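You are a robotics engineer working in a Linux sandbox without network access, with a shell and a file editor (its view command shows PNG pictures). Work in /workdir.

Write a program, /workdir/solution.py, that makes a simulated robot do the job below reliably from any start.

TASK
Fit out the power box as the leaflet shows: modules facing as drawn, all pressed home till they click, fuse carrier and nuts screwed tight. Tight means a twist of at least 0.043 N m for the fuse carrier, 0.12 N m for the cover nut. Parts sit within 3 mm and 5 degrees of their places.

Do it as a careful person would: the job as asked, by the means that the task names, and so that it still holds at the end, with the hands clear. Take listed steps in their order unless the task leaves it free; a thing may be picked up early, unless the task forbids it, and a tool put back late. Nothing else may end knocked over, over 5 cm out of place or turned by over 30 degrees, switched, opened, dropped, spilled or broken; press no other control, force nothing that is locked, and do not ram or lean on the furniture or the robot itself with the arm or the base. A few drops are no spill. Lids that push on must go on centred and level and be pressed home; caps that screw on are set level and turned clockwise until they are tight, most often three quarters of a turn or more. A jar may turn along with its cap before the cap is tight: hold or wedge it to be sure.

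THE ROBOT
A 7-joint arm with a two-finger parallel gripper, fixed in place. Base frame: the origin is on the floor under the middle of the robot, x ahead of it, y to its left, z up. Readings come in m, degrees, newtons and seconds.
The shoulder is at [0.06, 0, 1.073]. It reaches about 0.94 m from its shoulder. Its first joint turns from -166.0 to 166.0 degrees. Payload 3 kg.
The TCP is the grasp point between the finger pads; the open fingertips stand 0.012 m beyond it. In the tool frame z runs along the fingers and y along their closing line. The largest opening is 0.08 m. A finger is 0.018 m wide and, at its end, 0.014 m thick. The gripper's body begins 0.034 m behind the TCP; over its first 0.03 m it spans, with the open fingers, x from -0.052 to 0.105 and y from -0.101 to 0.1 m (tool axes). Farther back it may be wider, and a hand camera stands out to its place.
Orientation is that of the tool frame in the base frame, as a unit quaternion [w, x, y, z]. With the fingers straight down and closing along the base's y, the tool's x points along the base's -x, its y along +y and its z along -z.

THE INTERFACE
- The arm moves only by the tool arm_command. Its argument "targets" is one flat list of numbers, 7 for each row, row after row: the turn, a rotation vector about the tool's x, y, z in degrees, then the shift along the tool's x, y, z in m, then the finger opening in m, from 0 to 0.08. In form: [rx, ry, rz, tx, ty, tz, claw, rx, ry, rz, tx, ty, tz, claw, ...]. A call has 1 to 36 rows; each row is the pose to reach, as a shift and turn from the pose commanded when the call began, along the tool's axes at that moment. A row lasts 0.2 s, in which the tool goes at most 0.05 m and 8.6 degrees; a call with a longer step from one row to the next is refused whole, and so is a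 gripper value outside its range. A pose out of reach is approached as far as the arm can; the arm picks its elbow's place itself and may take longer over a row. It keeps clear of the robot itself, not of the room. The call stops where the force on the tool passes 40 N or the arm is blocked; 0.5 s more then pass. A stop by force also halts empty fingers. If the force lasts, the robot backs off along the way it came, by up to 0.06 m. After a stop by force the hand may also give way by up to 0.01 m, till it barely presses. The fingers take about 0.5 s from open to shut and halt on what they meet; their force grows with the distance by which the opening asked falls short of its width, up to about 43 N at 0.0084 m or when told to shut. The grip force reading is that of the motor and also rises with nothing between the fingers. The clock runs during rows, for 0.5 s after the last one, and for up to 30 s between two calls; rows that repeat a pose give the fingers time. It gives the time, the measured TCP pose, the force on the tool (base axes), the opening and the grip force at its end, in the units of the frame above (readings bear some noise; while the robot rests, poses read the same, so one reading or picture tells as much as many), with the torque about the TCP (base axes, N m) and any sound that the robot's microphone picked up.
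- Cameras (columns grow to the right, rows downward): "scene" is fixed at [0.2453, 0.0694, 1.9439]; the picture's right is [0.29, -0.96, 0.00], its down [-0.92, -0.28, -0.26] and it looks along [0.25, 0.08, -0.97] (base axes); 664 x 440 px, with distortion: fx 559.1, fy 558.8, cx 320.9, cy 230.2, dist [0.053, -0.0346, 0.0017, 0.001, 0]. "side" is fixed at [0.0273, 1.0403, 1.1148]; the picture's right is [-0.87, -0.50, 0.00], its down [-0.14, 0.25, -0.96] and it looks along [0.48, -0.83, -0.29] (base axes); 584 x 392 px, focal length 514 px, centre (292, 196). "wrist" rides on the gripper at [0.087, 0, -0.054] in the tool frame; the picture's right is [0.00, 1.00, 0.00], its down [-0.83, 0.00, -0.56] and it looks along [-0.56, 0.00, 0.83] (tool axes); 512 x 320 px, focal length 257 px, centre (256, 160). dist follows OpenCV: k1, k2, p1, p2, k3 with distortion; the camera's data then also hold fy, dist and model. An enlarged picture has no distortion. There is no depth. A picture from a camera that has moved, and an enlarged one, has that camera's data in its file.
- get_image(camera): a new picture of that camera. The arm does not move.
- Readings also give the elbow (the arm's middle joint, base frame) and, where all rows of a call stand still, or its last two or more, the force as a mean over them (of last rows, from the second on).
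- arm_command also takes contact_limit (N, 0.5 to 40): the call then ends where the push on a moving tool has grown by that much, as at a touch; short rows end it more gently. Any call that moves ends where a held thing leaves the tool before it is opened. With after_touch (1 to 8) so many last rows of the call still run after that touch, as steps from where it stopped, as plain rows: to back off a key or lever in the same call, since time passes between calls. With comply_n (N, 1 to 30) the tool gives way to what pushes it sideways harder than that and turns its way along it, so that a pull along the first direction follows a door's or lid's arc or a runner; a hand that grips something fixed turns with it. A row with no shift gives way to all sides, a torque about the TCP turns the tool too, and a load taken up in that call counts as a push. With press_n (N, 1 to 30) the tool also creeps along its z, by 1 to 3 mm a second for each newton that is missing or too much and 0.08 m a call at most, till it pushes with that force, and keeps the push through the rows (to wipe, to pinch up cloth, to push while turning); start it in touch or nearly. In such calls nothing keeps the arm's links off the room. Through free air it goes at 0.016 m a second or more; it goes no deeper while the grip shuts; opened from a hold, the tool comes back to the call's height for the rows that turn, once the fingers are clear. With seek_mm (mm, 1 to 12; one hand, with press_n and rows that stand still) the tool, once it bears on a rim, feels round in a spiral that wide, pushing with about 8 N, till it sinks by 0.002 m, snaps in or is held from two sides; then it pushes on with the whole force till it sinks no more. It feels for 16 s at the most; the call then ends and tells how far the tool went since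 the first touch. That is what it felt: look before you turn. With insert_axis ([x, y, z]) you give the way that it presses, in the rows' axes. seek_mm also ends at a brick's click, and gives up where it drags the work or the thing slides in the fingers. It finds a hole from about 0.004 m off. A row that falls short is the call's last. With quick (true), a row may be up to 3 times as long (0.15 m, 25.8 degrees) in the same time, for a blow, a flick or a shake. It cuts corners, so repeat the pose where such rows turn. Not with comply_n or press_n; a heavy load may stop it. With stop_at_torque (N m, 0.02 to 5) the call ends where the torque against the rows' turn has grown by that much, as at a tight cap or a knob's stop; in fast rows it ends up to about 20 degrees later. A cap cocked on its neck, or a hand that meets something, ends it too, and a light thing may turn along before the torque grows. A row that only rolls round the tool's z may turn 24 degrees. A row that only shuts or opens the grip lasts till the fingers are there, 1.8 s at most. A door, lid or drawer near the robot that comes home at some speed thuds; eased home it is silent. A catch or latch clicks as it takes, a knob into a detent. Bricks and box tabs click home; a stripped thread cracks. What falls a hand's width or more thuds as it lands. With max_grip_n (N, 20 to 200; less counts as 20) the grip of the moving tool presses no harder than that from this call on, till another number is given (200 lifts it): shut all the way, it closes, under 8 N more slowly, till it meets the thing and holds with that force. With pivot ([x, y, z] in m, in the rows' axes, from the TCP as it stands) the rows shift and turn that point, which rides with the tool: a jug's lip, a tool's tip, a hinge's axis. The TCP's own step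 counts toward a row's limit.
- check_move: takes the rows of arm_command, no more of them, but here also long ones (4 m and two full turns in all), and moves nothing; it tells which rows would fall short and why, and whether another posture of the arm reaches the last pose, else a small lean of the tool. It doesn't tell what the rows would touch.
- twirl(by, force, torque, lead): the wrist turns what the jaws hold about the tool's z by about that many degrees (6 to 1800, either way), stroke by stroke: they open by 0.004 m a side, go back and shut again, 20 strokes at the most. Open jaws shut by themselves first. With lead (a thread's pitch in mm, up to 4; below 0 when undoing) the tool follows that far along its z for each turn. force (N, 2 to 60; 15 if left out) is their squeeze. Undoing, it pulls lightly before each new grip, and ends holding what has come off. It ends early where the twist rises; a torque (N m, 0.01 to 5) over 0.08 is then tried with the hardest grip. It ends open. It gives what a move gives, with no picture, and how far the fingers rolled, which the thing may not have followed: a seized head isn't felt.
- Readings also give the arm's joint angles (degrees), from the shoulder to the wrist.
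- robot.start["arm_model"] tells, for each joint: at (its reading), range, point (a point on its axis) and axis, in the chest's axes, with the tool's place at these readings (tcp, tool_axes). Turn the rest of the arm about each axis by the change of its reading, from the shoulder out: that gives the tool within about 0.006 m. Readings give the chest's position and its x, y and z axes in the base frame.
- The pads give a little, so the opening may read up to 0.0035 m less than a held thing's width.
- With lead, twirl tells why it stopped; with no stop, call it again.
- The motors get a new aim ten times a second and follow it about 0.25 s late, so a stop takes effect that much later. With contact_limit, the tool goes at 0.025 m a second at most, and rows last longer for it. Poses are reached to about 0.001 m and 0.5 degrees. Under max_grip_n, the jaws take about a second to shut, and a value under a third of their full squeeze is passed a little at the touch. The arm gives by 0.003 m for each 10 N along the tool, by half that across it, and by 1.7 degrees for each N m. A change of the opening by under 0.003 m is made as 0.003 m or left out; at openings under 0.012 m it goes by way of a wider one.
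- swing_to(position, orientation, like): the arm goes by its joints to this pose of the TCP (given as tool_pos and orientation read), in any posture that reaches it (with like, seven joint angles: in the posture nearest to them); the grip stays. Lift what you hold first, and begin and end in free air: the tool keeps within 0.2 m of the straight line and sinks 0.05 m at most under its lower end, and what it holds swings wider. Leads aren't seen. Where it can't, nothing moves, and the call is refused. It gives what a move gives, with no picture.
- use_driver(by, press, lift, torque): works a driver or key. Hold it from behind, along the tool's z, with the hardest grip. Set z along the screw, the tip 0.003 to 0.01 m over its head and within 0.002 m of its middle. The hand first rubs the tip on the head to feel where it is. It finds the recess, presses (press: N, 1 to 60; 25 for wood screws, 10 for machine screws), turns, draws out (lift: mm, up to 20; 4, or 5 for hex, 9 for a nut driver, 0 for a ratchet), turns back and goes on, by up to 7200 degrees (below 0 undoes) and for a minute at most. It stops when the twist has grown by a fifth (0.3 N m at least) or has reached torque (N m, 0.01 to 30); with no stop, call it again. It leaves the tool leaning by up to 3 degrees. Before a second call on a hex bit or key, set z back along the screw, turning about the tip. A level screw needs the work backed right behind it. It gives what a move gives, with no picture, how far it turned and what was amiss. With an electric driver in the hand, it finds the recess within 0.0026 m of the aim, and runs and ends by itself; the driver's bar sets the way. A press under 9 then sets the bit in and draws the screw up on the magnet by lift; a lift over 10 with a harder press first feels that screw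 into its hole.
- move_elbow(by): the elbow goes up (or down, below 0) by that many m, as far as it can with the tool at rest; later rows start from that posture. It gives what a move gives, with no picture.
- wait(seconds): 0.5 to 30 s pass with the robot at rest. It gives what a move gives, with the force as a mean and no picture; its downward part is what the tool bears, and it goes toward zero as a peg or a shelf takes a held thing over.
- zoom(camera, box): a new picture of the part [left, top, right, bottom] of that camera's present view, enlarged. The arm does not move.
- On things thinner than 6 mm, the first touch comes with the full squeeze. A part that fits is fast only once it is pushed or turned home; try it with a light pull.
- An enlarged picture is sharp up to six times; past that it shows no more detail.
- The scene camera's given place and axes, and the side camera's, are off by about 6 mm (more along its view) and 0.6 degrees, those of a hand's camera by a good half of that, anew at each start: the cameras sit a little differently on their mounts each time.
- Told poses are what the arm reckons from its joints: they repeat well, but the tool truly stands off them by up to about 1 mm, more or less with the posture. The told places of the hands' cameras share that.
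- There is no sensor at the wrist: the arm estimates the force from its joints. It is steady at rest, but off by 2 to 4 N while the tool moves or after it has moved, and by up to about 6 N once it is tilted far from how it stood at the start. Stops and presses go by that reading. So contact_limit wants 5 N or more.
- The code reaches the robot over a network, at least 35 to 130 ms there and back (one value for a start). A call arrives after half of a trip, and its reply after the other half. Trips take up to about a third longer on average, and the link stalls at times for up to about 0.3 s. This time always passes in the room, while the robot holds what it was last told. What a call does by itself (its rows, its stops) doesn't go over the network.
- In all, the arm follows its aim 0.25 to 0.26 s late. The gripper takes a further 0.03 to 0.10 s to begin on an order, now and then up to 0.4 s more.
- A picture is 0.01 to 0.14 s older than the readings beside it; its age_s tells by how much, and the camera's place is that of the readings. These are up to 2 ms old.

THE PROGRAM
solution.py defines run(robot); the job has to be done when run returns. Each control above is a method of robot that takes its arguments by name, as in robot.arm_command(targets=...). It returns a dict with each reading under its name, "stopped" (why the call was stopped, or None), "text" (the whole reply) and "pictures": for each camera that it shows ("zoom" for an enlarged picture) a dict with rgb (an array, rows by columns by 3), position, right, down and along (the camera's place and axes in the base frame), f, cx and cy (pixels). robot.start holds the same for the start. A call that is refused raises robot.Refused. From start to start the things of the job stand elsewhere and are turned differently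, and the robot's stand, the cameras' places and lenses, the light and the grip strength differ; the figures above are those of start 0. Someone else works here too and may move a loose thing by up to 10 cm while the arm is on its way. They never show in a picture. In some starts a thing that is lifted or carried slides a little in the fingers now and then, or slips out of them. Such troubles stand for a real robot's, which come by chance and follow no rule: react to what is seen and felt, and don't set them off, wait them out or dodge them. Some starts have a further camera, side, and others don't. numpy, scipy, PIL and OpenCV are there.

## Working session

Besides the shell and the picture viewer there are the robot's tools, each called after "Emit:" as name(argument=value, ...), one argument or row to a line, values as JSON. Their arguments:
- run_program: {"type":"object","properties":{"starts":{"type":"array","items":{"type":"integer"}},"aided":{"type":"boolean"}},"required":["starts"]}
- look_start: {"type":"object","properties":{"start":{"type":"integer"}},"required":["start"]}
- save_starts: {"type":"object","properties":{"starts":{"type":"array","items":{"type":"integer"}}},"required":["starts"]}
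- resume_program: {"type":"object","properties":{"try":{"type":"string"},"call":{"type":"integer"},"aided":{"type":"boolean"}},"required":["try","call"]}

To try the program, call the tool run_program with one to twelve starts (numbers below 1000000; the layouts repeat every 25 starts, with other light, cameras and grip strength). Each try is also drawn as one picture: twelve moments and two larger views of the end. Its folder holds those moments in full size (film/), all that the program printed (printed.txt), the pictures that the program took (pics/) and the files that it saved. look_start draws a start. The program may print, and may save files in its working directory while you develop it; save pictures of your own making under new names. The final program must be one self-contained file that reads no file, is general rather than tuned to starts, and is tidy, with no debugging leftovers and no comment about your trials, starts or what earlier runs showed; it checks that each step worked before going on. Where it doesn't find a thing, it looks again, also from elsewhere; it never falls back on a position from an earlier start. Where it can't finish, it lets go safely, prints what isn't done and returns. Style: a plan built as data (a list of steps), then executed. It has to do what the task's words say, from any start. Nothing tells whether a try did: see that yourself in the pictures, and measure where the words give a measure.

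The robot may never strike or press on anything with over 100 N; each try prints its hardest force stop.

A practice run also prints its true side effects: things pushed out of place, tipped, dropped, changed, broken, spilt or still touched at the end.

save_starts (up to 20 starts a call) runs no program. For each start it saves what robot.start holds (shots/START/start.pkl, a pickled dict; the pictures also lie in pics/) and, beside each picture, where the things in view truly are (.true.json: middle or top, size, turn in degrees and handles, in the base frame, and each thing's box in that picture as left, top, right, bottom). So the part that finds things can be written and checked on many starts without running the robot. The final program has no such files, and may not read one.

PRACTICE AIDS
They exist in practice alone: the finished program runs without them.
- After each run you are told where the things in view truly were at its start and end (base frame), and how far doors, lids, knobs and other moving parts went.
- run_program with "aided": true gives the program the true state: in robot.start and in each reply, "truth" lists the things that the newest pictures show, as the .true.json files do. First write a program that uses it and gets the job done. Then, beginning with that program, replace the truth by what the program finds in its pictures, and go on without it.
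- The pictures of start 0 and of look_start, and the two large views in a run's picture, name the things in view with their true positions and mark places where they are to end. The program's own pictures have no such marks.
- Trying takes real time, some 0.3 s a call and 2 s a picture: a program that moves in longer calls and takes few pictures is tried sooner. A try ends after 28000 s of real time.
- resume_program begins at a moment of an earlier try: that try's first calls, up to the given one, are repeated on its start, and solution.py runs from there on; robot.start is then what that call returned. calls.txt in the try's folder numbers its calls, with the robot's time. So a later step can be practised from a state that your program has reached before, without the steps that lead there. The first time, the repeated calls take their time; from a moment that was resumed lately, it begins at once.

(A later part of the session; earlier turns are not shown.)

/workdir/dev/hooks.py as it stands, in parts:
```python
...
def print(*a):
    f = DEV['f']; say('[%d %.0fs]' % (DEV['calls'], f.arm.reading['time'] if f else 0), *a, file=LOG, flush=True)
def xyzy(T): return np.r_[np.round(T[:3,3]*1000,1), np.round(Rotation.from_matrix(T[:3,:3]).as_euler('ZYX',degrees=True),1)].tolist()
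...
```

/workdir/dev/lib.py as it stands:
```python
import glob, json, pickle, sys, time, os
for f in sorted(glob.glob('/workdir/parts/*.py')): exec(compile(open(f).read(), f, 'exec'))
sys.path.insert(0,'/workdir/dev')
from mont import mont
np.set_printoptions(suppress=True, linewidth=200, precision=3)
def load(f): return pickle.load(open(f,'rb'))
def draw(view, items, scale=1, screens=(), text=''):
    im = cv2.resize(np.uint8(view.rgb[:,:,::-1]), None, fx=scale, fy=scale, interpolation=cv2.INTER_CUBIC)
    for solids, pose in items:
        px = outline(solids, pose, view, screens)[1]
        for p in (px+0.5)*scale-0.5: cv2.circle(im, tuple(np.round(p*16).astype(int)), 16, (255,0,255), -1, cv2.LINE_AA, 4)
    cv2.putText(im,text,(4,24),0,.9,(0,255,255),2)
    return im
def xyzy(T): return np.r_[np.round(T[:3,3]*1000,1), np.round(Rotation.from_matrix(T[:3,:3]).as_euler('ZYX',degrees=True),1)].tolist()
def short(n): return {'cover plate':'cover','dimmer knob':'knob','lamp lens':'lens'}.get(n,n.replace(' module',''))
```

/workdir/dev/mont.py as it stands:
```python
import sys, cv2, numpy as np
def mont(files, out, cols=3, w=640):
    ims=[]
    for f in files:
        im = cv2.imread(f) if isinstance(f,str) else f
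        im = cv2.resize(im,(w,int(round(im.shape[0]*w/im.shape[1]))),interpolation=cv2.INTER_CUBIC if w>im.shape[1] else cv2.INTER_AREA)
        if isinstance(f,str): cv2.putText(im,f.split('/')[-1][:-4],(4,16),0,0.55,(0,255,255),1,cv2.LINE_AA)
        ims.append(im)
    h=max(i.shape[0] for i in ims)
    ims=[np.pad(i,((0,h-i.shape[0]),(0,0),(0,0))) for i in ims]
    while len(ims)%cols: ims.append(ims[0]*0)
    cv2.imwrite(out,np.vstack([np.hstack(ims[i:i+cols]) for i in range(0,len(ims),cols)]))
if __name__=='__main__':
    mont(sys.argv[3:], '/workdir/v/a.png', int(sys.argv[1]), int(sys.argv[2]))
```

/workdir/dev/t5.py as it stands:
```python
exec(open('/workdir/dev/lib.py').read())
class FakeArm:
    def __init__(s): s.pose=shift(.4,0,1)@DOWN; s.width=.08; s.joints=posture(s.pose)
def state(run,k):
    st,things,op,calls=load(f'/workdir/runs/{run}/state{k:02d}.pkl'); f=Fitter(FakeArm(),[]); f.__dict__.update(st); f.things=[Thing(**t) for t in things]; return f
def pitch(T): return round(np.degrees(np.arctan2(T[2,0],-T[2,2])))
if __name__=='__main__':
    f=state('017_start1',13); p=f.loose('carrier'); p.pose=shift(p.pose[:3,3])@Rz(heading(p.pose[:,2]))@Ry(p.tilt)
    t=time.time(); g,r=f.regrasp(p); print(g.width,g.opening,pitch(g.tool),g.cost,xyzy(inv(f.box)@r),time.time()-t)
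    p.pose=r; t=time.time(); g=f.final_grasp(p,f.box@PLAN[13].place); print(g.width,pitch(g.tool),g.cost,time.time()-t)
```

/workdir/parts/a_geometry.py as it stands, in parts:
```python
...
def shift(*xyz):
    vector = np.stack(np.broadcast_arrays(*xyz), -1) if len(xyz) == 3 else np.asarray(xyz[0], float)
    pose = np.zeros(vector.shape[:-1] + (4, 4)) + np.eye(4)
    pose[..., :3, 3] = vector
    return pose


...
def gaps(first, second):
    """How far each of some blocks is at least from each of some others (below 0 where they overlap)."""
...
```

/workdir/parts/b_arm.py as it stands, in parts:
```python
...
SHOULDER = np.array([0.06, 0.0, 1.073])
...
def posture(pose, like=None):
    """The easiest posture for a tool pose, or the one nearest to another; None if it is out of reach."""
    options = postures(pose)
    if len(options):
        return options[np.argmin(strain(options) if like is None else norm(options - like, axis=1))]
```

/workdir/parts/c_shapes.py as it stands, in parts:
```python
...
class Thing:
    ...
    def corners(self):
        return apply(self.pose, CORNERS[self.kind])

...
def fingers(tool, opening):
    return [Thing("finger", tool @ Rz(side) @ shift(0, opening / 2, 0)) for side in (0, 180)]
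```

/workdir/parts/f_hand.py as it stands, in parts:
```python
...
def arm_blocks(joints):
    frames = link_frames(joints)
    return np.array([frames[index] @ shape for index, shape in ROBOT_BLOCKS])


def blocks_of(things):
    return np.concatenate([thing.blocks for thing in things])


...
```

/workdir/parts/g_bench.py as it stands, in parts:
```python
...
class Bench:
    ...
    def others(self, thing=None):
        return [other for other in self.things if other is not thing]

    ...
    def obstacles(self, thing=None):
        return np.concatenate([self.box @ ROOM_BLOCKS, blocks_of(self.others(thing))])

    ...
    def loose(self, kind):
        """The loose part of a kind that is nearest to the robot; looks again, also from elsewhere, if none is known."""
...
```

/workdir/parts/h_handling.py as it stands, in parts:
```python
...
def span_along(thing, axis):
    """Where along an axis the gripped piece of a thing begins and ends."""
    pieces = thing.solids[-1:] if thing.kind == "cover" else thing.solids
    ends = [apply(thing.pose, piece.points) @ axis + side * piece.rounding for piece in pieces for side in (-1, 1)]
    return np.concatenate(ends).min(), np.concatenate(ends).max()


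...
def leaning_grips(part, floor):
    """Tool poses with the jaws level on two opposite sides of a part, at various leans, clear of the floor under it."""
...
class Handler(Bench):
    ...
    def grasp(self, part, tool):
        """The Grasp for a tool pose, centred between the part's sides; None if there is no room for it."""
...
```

Emit:
run_program(
  starts=[0,2,3,5,9,10,16,22],
)

```text
start 0: the program ran to its end; ended at 778 s after 517 calls; force stops 0; side effects: none; picture: runs/023_start0/film.png
truly, at the start (base frame, m): cover plate middle [0.726, -0.257, 0.753], turned -70.0 degrees; socket module middle [0.352, 0.405, 0.756], turned 13.0 degrees; switch module middle [0.624, 0.351, 0.75], turned 65.0 degrees; socket module middle [0.396, 0.306, 0.756], turned 17.0 degrees; switch module middle [0.664, 0.512, 0.75], turned 39.0 degrees; dimmer module middle [0.498, 0.424, 0.76], turned -27.0 degrees; fuse module middle [0.631, 0.26, 0.751], turned 90.0 degrees; blank module middle [0.401, 0.034, 0.75], turned -12.0 degrees; main switch module middle [0.333, 0.564, 0.75], turned 72.0 degrees; lamp module middle [0.411, 0.612, 0.751], turned 23.0 degrees; charger module middle [0.609, 0.433, 0.75], turned -114.0 degrees; charger module middle [0.814, 0.406, 0.75], turned 42.0 degrees; data module middle [0.426, 0.528, 0.75], turned -60.0 degrees; data module middle [0.349, 0.494, 0.75], turned -104.0 degrees; dimmer knob middle [0.441, -0.129, 0.776], turned 157.0 degrees; lamp lens middle [0.423, -0.171, 0.774], turned 157.0 degrees
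truly, at the end (base frame, m): cover plate middle [0.726, -0.257, 0.753], turned -70.0 degrees; socket module middle [0.582, 0.1, 0.781], turned -90.0 degrees; switch module middle [0.583, 0.134, 0.783], turned -90.0 degrees; socket module middle [0.582, 0.169, 0.781], turned -90.0 degrees; switch module middle [0.583, 0.065, 0.783], turned -90.0 degrees; dimmer module middle [0.582, 0.031, 0.786], turned -90.0 degrees; fuse module middle [0.504, 0.18, 0.781], turned 90.0 degrees; blank module middle [0.505, 0.157, 0.781], turned 90.0 degrees; main switch module middle [0.505, 0.134, 0.783], turned -91.0 degrees; lamp module middle [0.505, 0.111, 0.784], turned 90.0 degrees; charger module middle [0.504, 0.088, 0.781], turned 90.0 degrees; charger module middle [0.814, 0.406, 0.75], turned 42.0 degrees; data module middle [0.426, 0.528, 0.75], turned -60.0 degrees; data module middle [0.349, 0.494, 0.75], turned -104.0 degrees; dimmer knob middle [0.441, -0.129, 0.776], turned 157.0 degrees; lamp lens middle [0.423, -0.171, 0.774], turned 157.0 degrees

start 2: the program ran to its end; ended at 1411 s after 816 calls; force stops 0; side effects: none; picture: runs/023_start2/film.png
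truly, at the start (base frame, m): cover plate middle [0.727, -0.416, 0.753], turned 0.0 degrees; socket module middle [0.656, 0.145, 0.756], turned -167.0 degrees; switch module middle [0.487, 0.403, 0.75], turned 93.0 degrees; socket module middle [0.435, 0.184, 0.756], turned -116.0 degrees; switch module middle [0.491, -0.159, 0.75], turned 32.0 degrees; dimmer module middle [0.72, 0.428, 0.76], turned 5.0 degrees; fuse module middle [0.583, 0.156, 0.751], turned 119.0 degrees; blank module middle [0.752, 0.15, 0.75], turned -42.0 degrees; main switch module middle [0.629, 0.489, 0.75], turned -123.0 degrees; lamp module middle [0.707, 0.28, 0.751], turned 147.0 degrees; charger module middle [0.556, 0.38, 0.75], turned -110.0 degrees; charger module middle [0.784, 0.269, 0.75], turned -55.0 degrees; data module middle [0.741, 0.355, 0.75], turned 89.0 degrees; data module middle [0.442, 0.046, 0.75], turned 9.0 degrees; dimmer knob middle [0.504, -0.277, 0.776], turned -167.0 degrees; lamp lens middle [0.514, -0.321, 0.774], turned -167.0 degrees
truly, at the end (base frame, m): cover plate middle [0.643, -0.05, 0.798], turned 90.0 degrees; socket module middle [0.682, -0.05, 0.781], turned -90.0 degrees; switch module middle [0.683, -0.084, 0.783], turned -90.0 degrees; socket module middle [0.682, 0.019, 0.781], turned -90.0 degrees; switch module middle [0.683, -0.016, 0.783], turned -90.0 degrees; dimmer module middle [0.682, -0.119, 0.786], turned -90.0 degrees; fuse module middle [0.604, 0.03, 0.781], turned -90.0 degrees; blank module middle [0.604, 0.007, 0.781], turned -89.0 degrees; main switch module middle [0.605, -0.016, 0.783], turned -90.0 degrees; lamp module middle [0.605, -0.039, 0.784], turned 90.0 degrees; charger module middle [0.605, -0.062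, 0.781], turned -90.0 degrees; charger module middle [0.605, -0.085, 0.781], turned 90.0 degrees; data module middle [0.605, -0.131, 0.781], turned -90.0 degrees; data module middle [0.605, -0.108, 0.781], turned -90.0 degrees; dimmer knob middle [0.682, -0.119, 0.805], turned -166.0 degrees; lamp lens middle [0.604, -0.039, 0.804], turned -62.0 degrees

start 3: the program ran to its end; ended at 704 s after 476 calls; force stops 0; side effects: none; picture: runs/023_start3/film.png
truly, at the start (base frame, m): cover plate middle [0.633, -0.323, 0.753], turned 114.0 degrees; socket module middle [0.684, 0.221, 0.756], turned -7.0 degrees; switch module middle [0.4, 0.449, 0.75], turned 145.0 degrees; socket module middle [0.666, 0.293, 0.756], turned -147.0 degrees; switch module middle [0.735, 0.119, 0.75], turned -8.0 degrees; dimmer module middle [0.465, 0.541, 0.76], turned -122.0 degrees; fuse module middle [0.84, 0.395, 0.751], turned 153.0 degrees; blank module middle [0.511, 0.213, 0.75], turned -154.0 degrees; main switch module middle [0.532, 0.304, 0.75], turned 60.0 degrees; lamp module middle [0.461, 0.115, 0.751], turned 34.0 degrees; charger module middle [0.685, 0.373, 0.75], turned 30.0 degrees; charger module middle [0.441, 0.291, 0.75], turned -172.0 degrees; data module middle [0.438, 0.36, 0.75], turned -157.0 degrees; data module middle [0.585, 0.223, 0.75], turned 108.0 degrees; dimmer knob middle [0.426, -0.083, 0.776], turned -175.0 degrees; lamp lens middle [0.43, -0.128, 0.774], turned -175.0 degrees
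truly, at the end (base frame, m): cover plate middle [0.633, -0.323, 0.753], turned 114.0 degrees; socket module middle [0.632, 0.119, 0.781], turned -90.0 degrees; switch module middle [0.633, 0.085, 0.783], turned -90.0 degrees; socket module middle [0.632, 0.05, 0.781], turned -90.0 degrees; switch module middle [0.633, 0.016, 0.783], turned -90.0 degrees; dimmer module middle [0.632, -0.019, 0.786], turned -90.0 degrees; fuse module middle [0.84, 0.395, 0.751], turned 153.0 degrees; blank module middle [0.511, 0.213, 0.75], turned -154.0 degrees; main switch module middle [0.532, 0.304, 0.75], turned 60.0 degrees; lamp module middle [0.461, 0.115, 0.751], turned 34.0 degrees; charger module middle [0.685, 0.373, 0.75], turned 30.0 degrees; charger module middle [0.441, 0.291, 0.75], turned -172.0 degrees; data module middle [0.438, 0.36, 0.75], turned -157.0 degrees; data module middle [0.585, 0.223, 0.75], turned 108.0 degrees; dimmer knob middle [0.426, -0.083, 0.776], turned -175.0 degrees; lamp lens middle [0.43, -0.128, 0.774], turned -175.0 degrees

start 5: the program ran to its end; ended at 472 s after 286 calls; force stops 0; side effects: none; picture: runs/023_start5/film.png
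truly, at the start (base frame, m): cover plate middle [0.359, -0.73, 0.753], turned 133.0 degrees; socket module middle [0.363, -0.298, 0.756], turned -74.0 degrees; switch module middle [0.7, -0.19, 0.75], turned -108.0 degrees; socket module middle [0.515, -0.16, 0.756], turned 51.0 degrees; switch module middle [0.618, -0.466, 0.75], turned 175.0 degrees; dimmer module middle [0.928, -0.128, 0.76], turned -53.0 degrees; fuse module middle [0.718, -0.385, 0.751], turned -45.0 degrees; blank module middle [0.46, -0.245, 0.75], turned 176.0 degrees; main switch module middle [0.698, 0.034, 0.75], turned -49.0 degrees; lamp module middle [0.609, -0.162, 0.751], turned -163.0 degrees; charger module middle [0.618, -0.043, 0.75], turned 60.0 degrees; charger module middle [0.766, -0.266, 0.75], turned -147.0 degrees; data module middle [0.682, -0.097, 0.75], turned -137.0 degrees; data module middle [0.821, -0.112, 0.75], turned 126.0 degrees; dimmer knob middle [0.258, -0.411, 0.776], turned 140.0 degrees; lamp lens middle [0.229, -0.445, 0.774], turned 140.0 degrees
truly, at the end (base frame, m): cover plate middle [0.359, -0.73, 0.753], turned 133.0 degrees; socket module middle [0.602, -0.363, 0.781], turned -135.0 degrees; switch module middle [0.578, -0.388, 0.783], turned -135.0 degrees; socket module middle [0.553, -0.412, 0.781], turned -135.0 degrees; switch module middle [0.618, -0.466, 0.75], turned 175.0 degrees; dimmer module middle [0.928, -0.128, 0.76], turned -53.0 degrees; fuse module middle [0.718, -0.385, 0.751], turned -45.0 degrees; blank module middle [0.46, -0.245, 0.75], turned 176.0 degrees; main switch module middle [0.698, 0.034, 0.75], turned -49.0 degrees; lamp module middle [0.609, -0.162, 0.751], turned -163.0 degrees; charger module middle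 [0.618, -0.043, 0.75], turned 60.0 degrees; charger module middle [0.766, -0.266, 0.75], turned -147.0 degrees; data module middle [0.682, -0.097, 0.75], turned -137.0 degrees; data module middle [0.821, -0.112, 0.75], turned 126.0 degrees; dimmer knob middle [0.258, -0.411, 0.776], turned 140.0 degrees; lamp lens middle [0.229, -0.445, 0.774], turned 140.0 degrees

start 9: the program ran to its end; ended at 706 s after 471 calls; force stops 1, the hardest at 40 N; side effects: none; picture: runs/023_start9/film.png
truly, at the start (base frame, m): cover plate middle [0.706, 0.244, 0.753], turned -39.0 degrees; socket module middle [0.211, 0.785, 0.756], turned -64.0 degrees; switch module middle [0.317, 0.439, 0.75], turned 115.0 degrees; socket module middle [0.085, 0.512, 0.756], turned -107.0 degrees; switch module middle [0.314, 0.301, 0.75], turned 41.0 degrees; dimmer module middle [0.26, 0.844, 0.76], turned -164.0 degrees; fuse module middle [0.3, 0.507, 0.751], turned -74.0 degrees; blank module middle [0.307, 0.603, 0.75], turned 157.0 degrees; main switch module middle [0.422, 0.654, 0.75], turned -14.0 degrees; lamp module middle [0.2, 0.513, 0.751], turned 161.0 degrees; charger module middle [0.16, 0.674, 0.75], turned -64.0 degrees; charger module middle [0.012, 0.726, 0.75], turned 148.0 degrees; data module middle [0.301, 0.704, 0.75], turned 36.0 degrees; data module middle [0.606, 0.51, 0.75], turned 72.0 degrees; dimmer knob middle [0.553, 0.193, 0.776], turned -135.0 degrees; lamp lens middle [0.584, 0.161, 0.774], turned -135.0 degrees
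truly, at the end (base frame, m): cover plate middle [0.706, 0.244, 0.753], turned -39.0 degrees; socket module middle [0.482, 0.482, 0.781], turned -45.0 degrees; switch module middle [0.507, 0.458, 0.783], turned -45.0 degrees; socket module middle [0.433, 0.531, 0.781], turned -45.0 degrees; switch module middle [0.458, 0.507, 0.783], turned -45.0 degrees; dimmer module middle [0.531, 0.433, 0.786], turned -45.0 degrees; fuse module middle [0.3, 0.507, 0.751], turned -74.0 degrees; blank module middle [0.307, 0.603, 0.75], turned 157.0 degrees; main switch module middle [0.422, 0.654, 0.75], turned -14.0 degrees; lamp module middle [0.2, 0.513, 0.751], turned 161.0 degrees; charger module middle [0.16, 0.674, 0.75], turned -64.0 degrees; charger module middle [0.012, 0.726, 0.75], turned 148.0 degrees; data module middle [0.301, 0.704, 0.75], turned 36.0 degrees; data module middle [0.606, 0.51, 0.75], turned 72.0 degrees; dimmer knob middle [0.553, 0.193, 0.776], turned -135.0 degrees; lamp lens middle [0.584, 0.161, 0.774], turned -135.0 degrees

start 10: the program ran to its end; ended at 1231 s after 818 calls; force stops 0; side effects: none; picture: runs/023_start10/film.png
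truly, at the start (base frame, m): cover plate middle [0.679, 0.137, 0.753], turned -49.0 degrees; socket module middle [0.275, 0.564, 0.756], turned 35.0 degrees; switch module middle [0.077, 0.747, 0.75], turned -109.0 degrees; socket module middle [0.286, 0.829, 0.756], turned -39.0 degrees; switch module middle [0.161, 0.415, 0.75], turned -116.0 degrees; dimmer module middle [0.241, 0.639, 0.76], turned 89.0 degrees; fuse module middle [0.124, 0.518, 0.751], turned -57.0 degrees; blank module middle [0.069, 0.479, 0.75], turned 79.0 degrees; main switch module middle [0.283, 0.292, 0.75], turned -36.0 degrees; lamp module middle [0.164, 0.314, 0.751], turned 156.0 degrees; charger module middle [0.045, 0.619, 0.75], turned -37.0 degrees; charger module middle [-0.006, 0.675, 0.75], turned 21.0 degrees; data module middle [0.467, 0.468, 0.75], turned -20.0 degrees; data module middle [0.231, 0.374, 0.75], turned -99.0 degrees; dimmer knob middle [0.326, 0.216, 0.776], turned -133.0 degrees; lamp lens middle [0.359, 0.185, 0.774], turned -133.0 degrees
truly, at the end (base frame, m): cover plate middle [0.679, 0.137, 0.753], turned -49.0 degrees; socket module middle [0.363, 0.46, 0.781], turned -45.0 degrees; switch module middle [0.077, 0.747, 0.75], turned -109.0 degrees; socket module middle [0.286, 0.829, 0.756], turned -39.0 degrees; switch module middle [0.225, 0.543, 0.75], turned -167.0 degrees; dimmer module middle [0.241, 0.639, 0.76], turned 89.0 degrees; fuse module middle [0.124, 0.518, 0.751], turned -57.0 degrees; blank module middle [0.069, 0.479, 0.75], turned 79.0 degrees; main switch module middle [0.283, 0.292, 0.75], turned -36.0 degrees; lamp module middle [0.164, 0.314, 0.751], turned 156.0 degrees; charger module middle [0.045, 0.619, 0.75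], turned -37.0 degrees; charger module middle [-0.006, 0.675, 0.75], turned 21.0 degrees; data module middle [0.467, 0.468, 0.75], turned -20.0 degrees; data module middle [0.231, 0.374, 0.75], turned -99.0 degrees; dimmer knob middle [0.326, 0.216, 0.776], turned -133.0 degrees; lamp lens middle [0.359, 0.185, 0.774], turned -133.0 degrees

start 16: the program ran to its end; ended at 1298 s after 834 calls; force stops 0; side effects: none; picture: runs/023_start16/film.png
truly, at the start (base frame, m): cover plate middle [0.589, -0.289, 0.753], turned 74.0 degrees; socket module middle [0.69, 0.468, 0.756], turned -172.0 degrees; switch module middle [0.464, 0.048, 0.75], turned 179.0 degrees; socket module middle [0.557, 0.458, 0.756], turned 105.0 degrees; switch module middle [0.483, 0.441, 0.75], turned 128.0 degrees; dimmer module middle [0.534, 0.292, 0.76], turned 73.0 degrees; fuse module middle [0.546, 0.634, 0.751], turned 62.0 degrees; blank module middle [0.455, 0.298, 0.75], turned 31.0 degrees; main switch module middle [0.383, 0.274, 0.75], turned 8.0 degrees; lamp module middle [0.612, 0.258, 0.751], turned 54.0 degrees; charger module middle [0.859, 0.383, 0.75], turned 163.0 degrees; charger module middle [0.389, 0.406, 0.75], turned 116.0 degrees; data module middle [0.439, 0.522, 0.75], turned 47.0 degrees; data module middle [0.664, 0.357, 0.75], turned 55.0 degrees; dimmer knob middle [0.4, -0.141, 0.776], turned -170.0 degrees; lamp lens middle [0.408, -0.185, 0.774], turned -170.0 degrees
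truly, at the end (base frame, m): cover plate middle [0.589, -0.289, 0.753], turned 74.0 degrees; socket module middle [0.69, 0.468, 0.756], turned -172.0 degrees; switch module middle [0.442, 0.056, 0.75], turned -163.0 degrees; socket module middle [0.632, 0.169, 0.781], turned -90.0 degrees; switch module middle [0.483, 0.441, 0.75], turned 128.0 degrees; dimmer module middle [0.534, 0.292, 0.76], turned 73.0 degrees; fuse module middle [0.546, 0.634, 0.751], turned 62.0 degrees; blank module middle [0.455, 0.298, 0.75], turned 31.0 degrees; main switch module middle [0.383, 0.274, 0.75], turned 8.0 degrees; lamp module middle [0.612, 0.258, 0.751], turned 54.0 degrees; charger module middle [0.859, 0.383, 0.75], turned 163.0 degrees; charger module middle [0.389, 0.406, 0.75], turned 116.0 degrees; data module middle [0.439, 0.522, 0.75], turned 47.0 degrees; data module middle [0.664, 0.357, 0.75], turned 55.0 degrees; dimmer knob middle [0.4, -0.141, 0.776], turned -170.0 degrees; lamp lens middle [0.408, -0.185, 0.774], turned -170.0 degrees

start 22: the program ran to its end; ended at 1578 s after 797 calls; force stops 1, the hardest at 40 N; side effects: none; picture: runs/023_start22/film.png
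truly, at the start (base frame, m): cover plate middle [0.09, -0.69, 0.753], turned 64.0 degrees; socket module middle [0.599, -0.085, 0.756], turned -60.0 degrees; switch module middle [0.659, -0.023, 0.75], turned -173.0 degrees; socket module middle [0.471, -0.259, 0.756], turned -175.0 degrees; switch module middle [0.389, -0.073, 0.75], turned 4.0 degrees; dimmer module middle [0.668, -0.213, 0.76], turned -91.0 degrees; fuse module middle [0.368, -0.196, 0.751], turned -52.0 degrees; blank module middle [0.157, -0.291, 0.75], turned -179.0 degrees; main switch module middle [0.614, 0.025, 0.75], turned -63.0 degrees; lamp module middle [0.2, -0.178, 0.751], turned -151.0 degrees; charger module middle [0.511, -0.011, 0.75], turned -27.0 degrees; charger module middle [0.445, 0.03, 0.75], turned 74.0 degrees; data module middle [0.546, -0.204, 0.75], turned 14.0 degrees; data module middle [0.526, -0.317, 0.75], turned 179.0 degrees; dimmer knob middle [0.017, -0.438, 0.776], turned 125.0 degrees; lamp lens middle [-0.02, -0.464, 0.774], turned 125.0 degrees
truly, at the end (base frame, m): cover plate middle [0.314, -0.384, 0.798], turned 45.0 degrees; socket module middle [0.341, -0.412, 0.781], turned -135.0 degrees; switch module middle [0.317, -0.436, 0.783], turned -135.0 degrees; socket module middle [0.39, -0.363, 0.781], turned -135.0 degrees; switch module middle [0.366, -0.388, 0.783], turned -135.0 degrees; dimmer module middle [0.292, -0.46, 0.786], turned -135.0 degrees; fuse module middle [0.343, -0.299, 0.781], turned 45.0 degrees; blank module middle [0.327, -0.316, 0.781], turned 45.0 degrees; main switch module middle [0.311, -0.332, 0.783], turned -135.0 degrees; lamp module middle [0.294, -0.348, 0.784], turned -135.0 degrees; charger module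 middle [0.262, -0.381, 0.781], turned 45.0 degrees; charger module middle [0.278, -0.365, 0.781], turned 45.0 degrees; data module middle [0.245, -0.397, 0.781], turned -135.0 degrees; data module middle [0.229, -0.414, 0.781], turned -135.0 degrees; dimmer knob middle [0.292, -0.46, 0.805], turned 125.0 degrees; lamp lens middle [0.294, -0.348, 0.804], turned -100.0 degrees
```

```bash
cd /workdir; cat > dev/sm.sh <<'E'
#!/bin/bash
# sm.sh RUN: troubles of each start
for d in /workdir/runs/$1_*; do echo "== $(basename $d) $(grep -c CONFIRM $d/log.txt) done; $(tail -n 2 $d/log.txt | tr '\n' ' ' | cut -c1-120)"; grep -E "try [0-9]+:|Traceback|Error|missing \['" $d/log.txt | cut -c1-170 | head -${2:-12}; done
E
chmod +x dev/sm.sh; dev/sm.sh 023
```

```text
== 023_start0 10 done; [517 778s] Not done: charger, data, data, carrier, lens, knob, cover, nut, nut [517 778s] END real 1183 
[103 164s] socket, try 1: the hand met something on its way down to the socket
[431 653s] charger, try 1: there is no way to take the charger
[447 674s] charger, try 2: there is no way to take the charger
[464 699s] charger, try 3: there is no way to take the charger
[481 723s] charger, try 4: there is no way to take the charger
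[498 748s] charger, try 5: there is no way to take the charger
[515 772s] charger, try 6: there is no way to take the charger
== 023_start10 1 done; [818 1231s] Not done: switch, socket, switch, dimmer, fuse, blank, main switch, lamp, charger, charger, data, data, carr
[66 106s] switch, try 1: the hand met something on its way down to the switch
[215 328s] switch, try 2: the switch could not be brought into the hand
[365 556s] switch, try 3: the switch could not be brought into the hand
[515 786s] switch, try 4: the switch could not be brought into the hand
[667 1009s] switch, try 5: the switch could not be brought into the hand
[816 1226s] switch, try 6: the switch could not be brought into the hand
== 023_start16 1 done; [834 1298s] Not done: switch, socket, switch, dimmer, fuse, blank, main switch, lamp, charger, charger, data, data, carr
[190 289s] switch, try 1: the switch could not be brought into the hand
[343 528s] switch, try 2: the switch could not be brought into the hand
[495 767s] switch, try 3: the switch could not be brought into the hand
[646 995s] switch, try 4: the switch could not be brought into the hand
[798 1224s] switch, try 5: the switch could not be brought into the hand
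[832 1292s] switch, try 6: the jaws missed the switch
== 023_start2 17 done; [816 1411s] Not done: nut, nut [816 1411s] END real 1976 
[229 318s] dimmer, try 1: the dimmer can't reach its place as it is held
[467 667s] lamp, try 1: the lamp can't reach its place as it is held
[779 1299s] nut, try 1: the nut didn't come tight on its seat
[786 1321s] nut, try 2: the nut didn't come tight on its seat
[793 1342s] nut, try 3: the nut didn't come tight on its seat
[800 1364s] nut, try 4: the nut didn't come tight on its seat
[807 1385s] nut, try 5: the nut didn't come tight on its seat
[814 1407s] nut, try 6: the nut didn't come tight on its seat
== 023_start22 19 done; [795 1578s] The power box is fitted out. [795 1578s] END real 2132 
[468 713s] charger, try 1: the charger can't reach its place as it is held
[545 832s] data, try 1: the data can't reach its place as it is held
== 023_start3 5 done; [476 704s] Not done: fuse, blank, main switch, lamp, charger, charger, data, data, carrier, lens, knob, cover, nut, nut 
[164 240s] socket, try 1: the socket could not be brought into the hand
[360 524s] fuse, try 1: there is no way to take the fuse
[382 558s] fuse, try 2: there is no way to take the fuse
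[405 593s] fuse, try 3: there is no way to take the fuse
[428 630s] fuse, try 4: there is no way to take the fuse
[451 664s] fuse, try 5: there is no way to take the fuse
[474 700s] fuse, try 6: there is no way to take the fuse
== 023_start5 3 done; [286 472s] Not done: switch, dimmer, fuse, blank, main switch, lamp, charger, charger, data, data, carrier, lens, knob, 
[68 104s] switch, try 1: the jaws missed the switch
[162 251s] switch, try 1: there is no way to take the switch
[186 289s] switch, try 2: there is no way to take the switch
[210 332s] switch, try 3: there is no way to take the switch
[235 375s] switch, try 4: there is no way to take the switch
[259 420s] switch, try 5: there is no way to take the switch
[284 462s] switch, try 6: there is no way to take the switch
== 023_start9 5 done; [471 706s] Not done: fuse, blank, main switch, lamp, charger, charger, data, data, carrier, lens, knob, cover, nut, nut 
[153 232s] switch, try 1: the hand was stopped: stopped in row 5: the held thing left the tool; the commanded pose is now the measured one
[252 381s] switch, try 2: the hand was stopped: stopped in row 6: the force on the tool passed its limit at 40 N (the readings are from after the stop); the commanded pos
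[364 540s] fuse, try 1: there is no way to take the fuse
[385 572s] fuse, try 2: there is no way to take the fuse
[406 605s] fuse, try 3: there is no way to take the fuse
[427 636s] fuse, try 4: there is no way to take the fuse
[448 668s] fuse, try 5: there is no way to take the fuse
[469 701s] fuse, try 6: there is no way to take the fuse
```

```bash
cd /workdir && sed -n '/STEP 1 /,$p' runs/023_start10/log.txt | cut -c1-200 | grep -v "saw [^s]" | head -44; echo; sed -n '/STEP 1 /,$p' runs/023_start16/log.txt | cut -c1-200 | head -30
```

```text
[62 98s] STEP 1 switch real 224
[64 101s]    saw switch 2600 [-180.0, -132.7, -34.3, -70.9, -81.0, -0.5] 
[66 106s]    touch short by 14.8 [-0.2 -1.3  1.5]
[66 106s] switch, try 1: the hand met something on its way down to the switch
[66 106s]   WITHDRAW None 0.0519 [-178.8, -133.1, -13.9, -161.6, -15.1, 179.8]
[79 130s]      odd swing [ 31.2   1.  -20.8  89.7  -7.4 100.3 -35.3] [ 48.9 -16.4   1.1 108.2   1.5 101.5   5. ] [ 46.2 -16.3   3.3 108.1   2.  101.6   4.4] 15.0
[86 130s]    saw socket 5498 [-382.6, 244.5, -24.3, 5.7, -0.0, 0.0] 
[87 130s]    saw switch 3192 [-182.8, -78.1, -33.9, -65.4, -81.0, -0.6] 
[89 149s]      odd swing [ 46.2 -16.3   3.3 108.1   2.  101.6   4.4] [ 82.5  11.6   4.   76.1   8.2 102.3  42.5] [ 79.3  11.4   7.9  76.6   7.3 101.9  42.8] 19.7
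[92 149s]    saw switch 3229 [-473.4, 41.9, -33.4, -66.9, -83.1, 2.8] 
[92 149s] SURVEY () missing []
[92 149s] STEP 1 switch real 319
[93 158s]      odd swing [ 79.3  11.4   7.9  76.6   7.3 101.9  42.8] [ 84.2  13.3  -8.6 139.7 -25.4  31.4 -61. ] [ 82.7  13.3  -7.1 139.7 -26.1  31.4 -60.6] 8.8
[94 158s]    saw switch 3245 [-183.5, -78.1, -33.9, -65.4, -80.9, -0.5] 
[96 163s]    touch short by 0.5 [ 0.5  0.5 -0.4]
[98 166s]   picked switch width 34.2 of 37.4 pitch 15 cost 0.6
[100 168s]    in hand [6.6, -0.9, -2.1, 75.2, -2.6, -97.3] moved [-0.2 -1.  -0.5] [-1.3  0.   0.4] gain 74
[102 171s]    touch short by 5.1 [0.  1.7 0. ]
[104 174s]   set down [-200.1, -122.8, -34.1, -86.6, -81.0, -0.6] pitch 15
[105 174s]    saw switch 3270 [-200.9, -122.8, -34.1, -86.6, -81.0, -0.8] 
[107 179s]    touch short by 0.1 [ 0.1 -1.3  0.7]
[109 182s]   picked switch width 33.7 of 37.4 pitch 15 cost 0.6
[111 183s]    in hand [2.9, -1.6, -2.5, 73.9, -2.9, -98.4] moved [ 1.7 -0.9 -3. ] [-0.1 -1.1  0.2] gain -19
[113 186s]    touch short by 7.6 [ 0.2 -0.9  2. ]
[115 189s]   set down [-200.1, -122.8, -34.1, -86.6, -81.0, -0.6] pitch 16
[116 189s]    saw switch 3242 [-201.6, -123.9, -34.1, -88.6, -81.0, -0.8] 
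[118 194s]    touch short by 0.8 [ 0.9 -0.9  0.1]
[120 197s]   picked switch width 34.0 of 37.4 pitch 15 cost 0.6
[122 198s]    in hand [6.7, -0.9, -2.1, 75.4, -2.8, -97.4] moved [ 0.2 -1.  -0.4] [-1.3 -0.1  0.3] gain 77
[124 202s]    touch short by 4.4 [ 0.1 -0.7 -0.2]
[126 204s]   set down [-200.1, -122.8, -34.1, -86.6, -81.0, -0.6] pitch 15
[127 204s]    saw switch 3276 [-200.0, -123.0, -34.1, -86.4, -81.1, -0.8] 
[129 210s]    touch short by 0.7 [ 1.   0.1 -0.4]
[131 213s]   picked switch width 34.2 of 37.4 pitch 15 cost 0.6
[133 214s]    in hand [6.9, -1.1, -2.2, 75.4, -2.9, -97.4] moved [ 0.3 -1.2 -0.2] [-1.2  0.2  0.6] gain 73
[135 218s]    touch short by 4.2 [-1.   0.6  0.4]
[137 220s]   set down [-200.1, -122.8, -34.1, -86.6, -81.0, -0.6] pitch 15
[138 220s]    saw switch 3255 [-200.0, -122.1, -34.2, -86.0, -81.1, -1.1] 
[140 226s]    touch short by -0.1 [-0.8 -0.9 -1.5]
[142 229s]   picked switch width 33.8 of 37.4 pitch 15 cost 0.6
[144 230s]    in hand [5.2, -0.6, -2.7, 75.0, -3.5, -97.6] moved [ 0.4 -1.4 -1.4] [-1.  -0.4  1.2] gain 15
[146 233s]    touch short by 5.1 [0.7 0.5 1.2]
[148 236s]   set down [-200.1, -122.8, -34.1, -86.6, -81.0, -0.6] pitch 15
[149 236s]    saw switch 3308 [-199.8, -124.1, -34.1, -86.7, -81.0, -0.6] 

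[67 109s] STEP 1 switch real 245
[69 113s]    saw switch 2518 [52.0, -127.1, -34.1, -90.8, -81.0, -0.0] 
[71 118s]    touch short by 0.9 [-0.1 -0.6 -0.9]
[73 121s]   picked switch width 44.9 of 45.0 pitch -0 cost 0.9
[75 123s]    in hand [4.0, 0.3, 6.2, 1.3, 81.5, -178.4] moved [-0.8  0.3 -0.1] [0.1 0.1 0.1] gain 122
[77 127s]    touch short by 4.0 [ 0.7 -0.1  0.9]
[79 129s]   set down [-50.9, -173.0, -34.1, -67.0, -80.9, 0.0] pitch -1
[80 129s]    saw switch 2549 [-50.8, -172.7, -34.1, -67.3, -81.0, 0.1] 
[82 135s]    touch short by -0.1 [ 0.8  0.9 -0.2]
[84 138s]   picked switch width 44.9 of 45.0 pitch -0 cost 0.6
[86 139s]    in hand [3.4, 0.1, 6.7, 0.5, 81.0, -179.5] moved [-0.4  0.2  0.4] [ 0.   0.  -0.1] gain 118
[88 143s]    touch short by 3.9 [-0.1  1.4 -0.4]
[90 146s]   set down [-50.9, -173.0, -34.1, -67.0, -80.9, 0.0] pitch -0
[91 146s]    saw switch 2617 [-50.6, -173.3, -34.3, -67.6, -80.9, 0.3] 
[93 151s]    touch short by -0.5 [-2.  -0.9 -0.3]
[95 154s]   picked switch width 44.9 of 45.0 pitch -0 cost 0.6
[97 155s]    in hand [2.6, 0.3, 6.6, 2.5, 81.1, -177.6] moved [-0.8  0.3  0. ] [0.  0.2 0.1] gain 119
[99 159s]    touch short by 4.0 [0.2 1.8 1.6]
[101 162s]   set down [-50.9, -173.0, -34.1, -67.0, -80.9, 0.0] pitch -0
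[102 162s]    saw switch 2558 [-50.6, -173.9, -34.3, -67.0, -80.9, 0.0] 
[104 167s]    touch short by 0.3 [-0.4  0.1 -1. ]
[106 170s]   picked switch width 44.9 of 45.0 pitch -0 cost 0.6
[108 171s]    in hand [3.4, 0.4, 6.3, -0.1, 81.5, 179.8] moved [-0.6  0.3 -0.3] [-0.   0.3  0.1] gain 122
[110 175s]    touch short by 3.9 [0.3 0.9 0.8]
[112 177s]   set down [-50.9, -173.0, -34.1, -67.0, -80.9, 0.0] pitch -1
[113 177s]    saw switch 2604 [-49.9, -173.2, -34.2, -67.5, -80.9, 0.5] 
[115 183s]    touch short by 0.0 [-0.6  0.9  0.4]
[117 186s]   picked switch width 44.9 of 45.0 pitch -0 cost 0.6
[119 187s]    in hand [3.0, 0.2, 7.3, 2.1, 81.2, -178.0] moved [-0.2  0.3  0.1] [-0.   0.1  0.1] gain 112
[121 191s]    touch short by 3.9 [-0.1  1.2  1. ]
```

```bash
cd /workdir && export OMP_NUM_THREADS=1 && cat > dev/t6.py <<'E'
exec(open('/workdir/dev/t5.py').read().split("if __name__")[0])
for run,k,kind in (('023_start0',10,'charger'),('023_start3',5,'fuse'),('023_start5',3,'switch'),('023_start9',5,'fuse')):
    f=state(run,k); p=f.loose(kind)
    print(run,p.kind,xyzy(inv(f.box)@p.pose),'reach %.3f'%norm((p.middle-SHOULDER)[:2]), 'leaflet',xyzy(inv(f.box)@f.things[1].pose))
    obs=f.obstacles(p); names=['table','wall','r','l']+[t.kind for t in f.others(p) for _ in t.blocks]
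    for tool in leaning_grips(p,p.corners[:,2].min()):
        lo,hi=span_along(p,tool[:3,1]); tool=shift(tool[:3,1]*((lo+hi)/2-tool[:3,3]@tool[:3,1]))@tool
        q=posture(tool)
        if q is None: continue
        g=gaps(arm_blocks(q),obs); i,j=np.unravel_index(g.argmin(),g.shape)
        t=gaps(blocks_of(fingers(tool,hi-lo+.007)),obs[1:]); j2=t.min(0).argmin()+1
        if g.min()>-0.03: print('   pitch',pitch(tool),'w %.0f'%((hi-lo)*1e3),'hand %.0f'%(g.min()*1e3),i,names[j],'tips %.0f'%(t.min()*1e3),names[j2], 'ok' if f.grasp(p,tool) else '')
E
python dev/t6.py | awk '/^023/{n=0} n++<16'; python dev/mont.py 2 800 runs/023_start{0,3,5,9}/film/$(ls runs/023_start0/film | tail -1) 2>&1 | tail -1; ls runs/023_start0/film
```

```text
023_start0 charger [-302.7, 266.2, -33.6, -48.7, 81.0, -1.1] reach 0.854 leaflet [-40.0, 195.0, -45.0, -0.0, 0.2, 60.0]
023_start3 fuse [-343.6, 250.9, -35.6, 38.5, 88.6, -24.4] reach 0.875 leaflet [-15.0, 185.0, -45.0, -2.0, -0.1, 59.9]
023_start5 switch [-8.6, 125.1, -34.3, -49.7, -80.9, -0.4] reach 0.726 leaflet [-85.0, 195.0, -45.0, 2.0, 0.1, 60.0]
   pitch 0 w 45 hand -11 4 socket tips 6 box 
   pitch 15 w 45 hand -17 4 socket tips -1 box 
   pitch -15 w 45 hand -8 7 leaflet tips 8 box 
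   pitch 25 w 45 hand -22 4 socket tips -5 box 
   pitch 35 w 45 hand -27 4 socket tips -9 box 
   pitch 0 w 45 hand -11 4 socket tips 6 box 
   pitch 15 w 45 hand -7 4 socket tips 8 box 
   pitch -15 w 45 hand -17 4 socket tips -1 box 
   pitch -25 w 45 hand -27 7 box tips -5 box 
   pitch 0 w 37 hand -6 4 socket tips -3 box 
   pitch 15 w 37 hand -5 4 leaflet tips -2 box 
   pitch -15 w 37 hand -22 7 socket tips -9 box 
   pitch 25 w 37 hand -10 4 leaflet tips -0 box 
   pitch -25 w 37 hand -26 7 box tips -13 box 
   pitch 0 w 37 hand -6 4 socket tips -3 box 
023_start9 fuse [-150.1, -69.8, -34.4, 144.0, 89.0, -7.2] reach 0.563 leaflet [35.0, 205.0, -45.0, -2.0, -0.1, 60.0]
   pitch 0 w 45 hand -16 4 box tips -1 box 
   pitch 15 w 45 hand -6 4 box tips 1 box 
   pitch -15 w 45 hand -17 4 box tips -9 box 
   pitch 25 w 45 hand -2 4 box tips 3 box 
   pitch -25 w 45 hand -15 4 box tips -13 box 
   pitch 35 w 45 hand -2 4 box tips 4 box 
   pitch -35 w 45 hand -16 4 box tips -18 box 
   pitch 45 w 45 hand -9 5 blank tips 4 box 
   pitch 52 w 45 hand -12 5 blank tips 4 box 
   pitch 60 w 45 hand -12 5 blank tips 4 box 
   pitch 0 w 45 hand -16 4 box tips -1 box 
   pitch 15 w 45 hand -17 4 box tips -9 box 
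   pitch -15 w 45 hand -6 4 box tips 1 box 
   pitch 25 w 45 hand -15 4 box tips -13 box 
   pitch -25 w 45 hand -2 4 box tips 3 box 
AttributeError: 'NoneType' object has no attribute 'shape'
00_0s.png
01_39s.png
02_72s.png
03_108s.png
04_138s.png
05_196s.png
06_246s.png
07_341s.png
08_424s.png
09_585s.png
10_688s.png
11_778s.png
```

```bash
cd /workdir && f() { awk -v a=$2 -v b=$3 '{n=substr($1,2)+0} n>=a && n<=b' runs/$1/log.txt | cut -c1-190 | grep -v "odd swing\|box seen"; echo; }; f 023_start2 218 238; f 023_start2 458 470;  f 023_start2 762 786; f 023_start22 460 470; f 023_start22 538 546; f 023_start3 100 135; grep -h "40 N" runs/023_start22/log.txt
```

```text
[222 304s]   CONFIRM switch 2486 gain 69 [-0.7  0.4  0.5] [ 0.1 -0.2 -0.1]
[222 304s] STEP 4 dimmer real 520
[225 311s]    saw dimmer 1723 [-477.7, 77.7, -24.5, 94.8, -0.0, 0.0] 
[227 316s]    touch short by -0.8 [-0.6  1.6  1. ]
[229 318s]   picked dimmer width 44.1 of 45.0 pitch -0 cost 0.6
[229 318s] dimmer, try 1: the dimmer can't reach its place as it is held
[229 318s]   WITHDRAW dimmer 0.0441 [-477.2, 77.4, 77.6, 95.0, 0.2, 179.7]
[231 320s]    in hand [-0.6, 0.4, 12.1, 0.0, 0.3, 179.8] moved [ 0.3  0.3 -0.5] [-0.   0.2 -0.1] gain 174
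[233 324s]    in hand [-0.5, 0.7, 12.5, 0.1, 0.4, 179.8] moved [-0.1  0.3  0.4] [-0.  0.  0.] gain 153
[235 327s]    touch short by 4.2 [0.1 0.3 2. ]
[237 330s]   set down [-300.0, -175.0, -25.0, 31.4, -0.0, 0.1] pitch -1

[458 654s]    touch short by 3.5 [-0.9 -1.   0.2]
[460 657s]   set down [-275.0, -50.0, -25.0, 172.9, -0.0, -0.1] pitch 56
[461 657s]    saw lamp 3487 [-274.1, -49.9, -26.1, 173.2, -0.0, -0.0] 
[463 659s]    saw lamp 2833 [-275.2, -49.6, -27.2, 173.0, 0.2, -0.1] 
[465 664s]    touch short by -1.1 [-0.4 -0.7 -0.4]
[467 667s]   picked lamp width 44.1 of 45.0 pitch -0 cost 0.2
[467 667s] lamp, try 1: the lamp can't reach its place as it is held
[467 667s]   WITHDRAW lamp 0.0441 [-275.4, -50.5, 75.9, -7.2, 0.2, -180.0]
[469 668s]    in hand [0.3, -0.7, 10.1, -179.9, 0.5, -179.7] moved [ 1.   0.7 -2.2] [-0.4  0.1  0.3] gain 119

[762 1136s]    saw nut 1132 [357.6, -109.3, -16.9, 89.2, -0.1, -0.2] 
[764 1140s]    touch short by -0.7 [ 0.8 -1.2  2.8]
[766 1143s]   picked nut width 15.8 of 17.5 pitch -0 cost 0.7
[768 1146s]    in hand [0.2, 0.6, 17.3, -90.2, 1.1, 179.9] moved [-0.   0.2  0. ] [-0.   0.8  0. ] gain 33
[770 1148s]    in hand [0.4, 0.1, 17.3, -90.2, 1.0, 179.8] moved [-0.5  0.2 -0. ] [ 0.  -0.1  0. ] gain 34
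[773 1150s]    in hand [0.2, 0.0, 17.3, -90.2, 1.0, 179.9] moved [-0.  -0.2  0. ] [-0.1  0.   0. ] gain 30
[775 1154s]    touch short by 6.2 [-1.1  1.4  1.2]
[776 1155s]    press 5  [ 0.  -0.1  0. ] [-2.9  1.   5.3]
[777 1206s]    twirl (900, 0.12, np.float64(1.01)) sank 0.5 900.0 False
[778 1265s]    twirl (900, 0.12, np.float64(1.01)) sank 0.7 900.0 False
[779 1299s]    twirl (900, 0.12, np.float64(1.01)) sank 0.0 352.0 True
[779 1299s] nut, try 1: the nut didn't come tight on its seat
[779 1299s]   WITHDRAW None 0.0262 [-107.6, 1.3, 29.6, -114.9, -0.7, 178.6]
[780 1301s] STEP 17 nut real 1830
[783 1307s]    touch short by -0.6 [-1.9 -1.8 -0.6]
[785 1310s]    press 5  [0.  0.1 0. ] [-3.5 -2.2  3. ]
[786 1321s]    twirl (900, 0.12, np.float64(1.01)) sank 0.1 1.0 True
[786 1321s] nut, try 2: the nut didn't come tight on its seat
[786 1321s]   WITHDRAW None 0.0256 [-107.9, 0.0, 29.4, -92.4, 0.1, 180.0]

[461 703s]   set down [-350.0, -100.0, -25.0, -143.8, -0.0, 0.0] pitch 54
[462 703s]    saw charger 5073 [-351.1, -100.3, -25.0, -143.8, -0.0, 0.0] 
[464 706s]    saw charger 6455 [-351.4, -100.3, -25.0, -143.8, -0.2, 0.0] 
[466 710s]    touch short by -0.6 [-0.1 -0.3  0.3]
[468 713s]   picked charger width 44.1 of 45.0 pitch -0 cost 0.3
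[468 713s] charger, try 1: the charger can't reach its place as it is held
[468 713s]   WITHDRAW charger 0.0441 [-350.4, -101.4, 78.9, 36.4, 0.1, 179.7]
[470 715s]    in hand [-0.2, -0.3, 13.3, -179.8, -0.1, 179.8] moved [-0.3  0.2  0.4] [ 0.1 -0.  -0. ] gain 146

[538 821s]   set down [-300.0, 0.0, -25.0, 54.8, 0.0, -0.0] pitch 51
[539 821s]    saw data 6649 [-298.2, 2.7, -25.1, 54.8, -0.0, -0.0] 
[541 824s]    saw data 7354 [-297.6, 3.1, -25.5, 54.8, -0.2, -0.1] 
[543 828s]    touch short by -0.8 [-0.5 -0.3  1.2]
[545 832s]   picked data width 44.1 of 45.0 pitch -0 cost 0.2
[545 832s] data, try 1: the data can't reach its place as it is held
[545 832s]   WITHDRAW data 0.0441 [-297.2, 3.0, 77.7, -125.1, -0.1, 179.8]

[100 153s]    touch short by 0.8 [-0.1 -0.3  1.1]
[102 156s]   picked socket width 44.2 of 45.2 pitch -0 cost 0.3
[104 157s]    in hand [0.5, 1.0, 8.1, -89.6, -0.5, -179.7] moved [ 0.9  0.5 -2.7] [0.6 7.1 0.1] gain 146
[106 161s]    touch short by 3.4 [ 0.7 -0.4  0.9]
[108 163s]   set down [-375.0, -50.0, -25.0, 101.4, 0.1, -0.1] pitch 0
[109 163s]    saw socket 3670 [-377.3, -50.5, -28.8, 102.4, 1.7, 7.6] 
[111 168s]    touch short by -0.2 [-1.2 -0.1  0.8]
[113 171s]   picked socket width 44.2 of 45.4 pitch -0 cost 0.3
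[115 172s]    in hand [0.2, 0.7, 6.3, -89.9, -0.4, -179.7] moved [ 1.5  0.2 -3.5] [1.1 7.4 0.1] gain 143
[117 176s]    touch short by 4.0 [-1.3 -0.4  1.5]
[119 179s]   set down [-375.0, -50.0, -25.0, 101.3, 0.1, -0.1] pitch 0
[120 179s]    saw socket 3605 [-377.9, -50.3, -28.5, 101.7, 1.2, 7.7] 
[122 183s]    touch short by -1.2 [ 0.8 -0.3  0.1]
[124 186s]   picked socket width 44.5 of 45.3 pitch -0 cost 0.3
[126 187s]    in hand [0.2, 1.5, 6.3, -90.7, -0.1, -179.2] moved [ 1.4  0.2 -2.6] [ 0.4  7.5 -0.9] gain 145
[128 191s]    touch short by 3.1 [ 0.4 -1.8  2.3]
[130 194s]   set down [-375.0, -50.0, -25.0, 101.4, 0.1, -0.1] pitch -0
[131 194s]    saw socket 3633 [-377.6, -50.4, -28.8, 101.9, 1.2, 7.7] 
[133 198s]    touch short by -0.6 [-0.3 -0.1  1.6]
[135 202s]   picked socket width 43.9 of 45.3 pitch -0 cost 0.3
```

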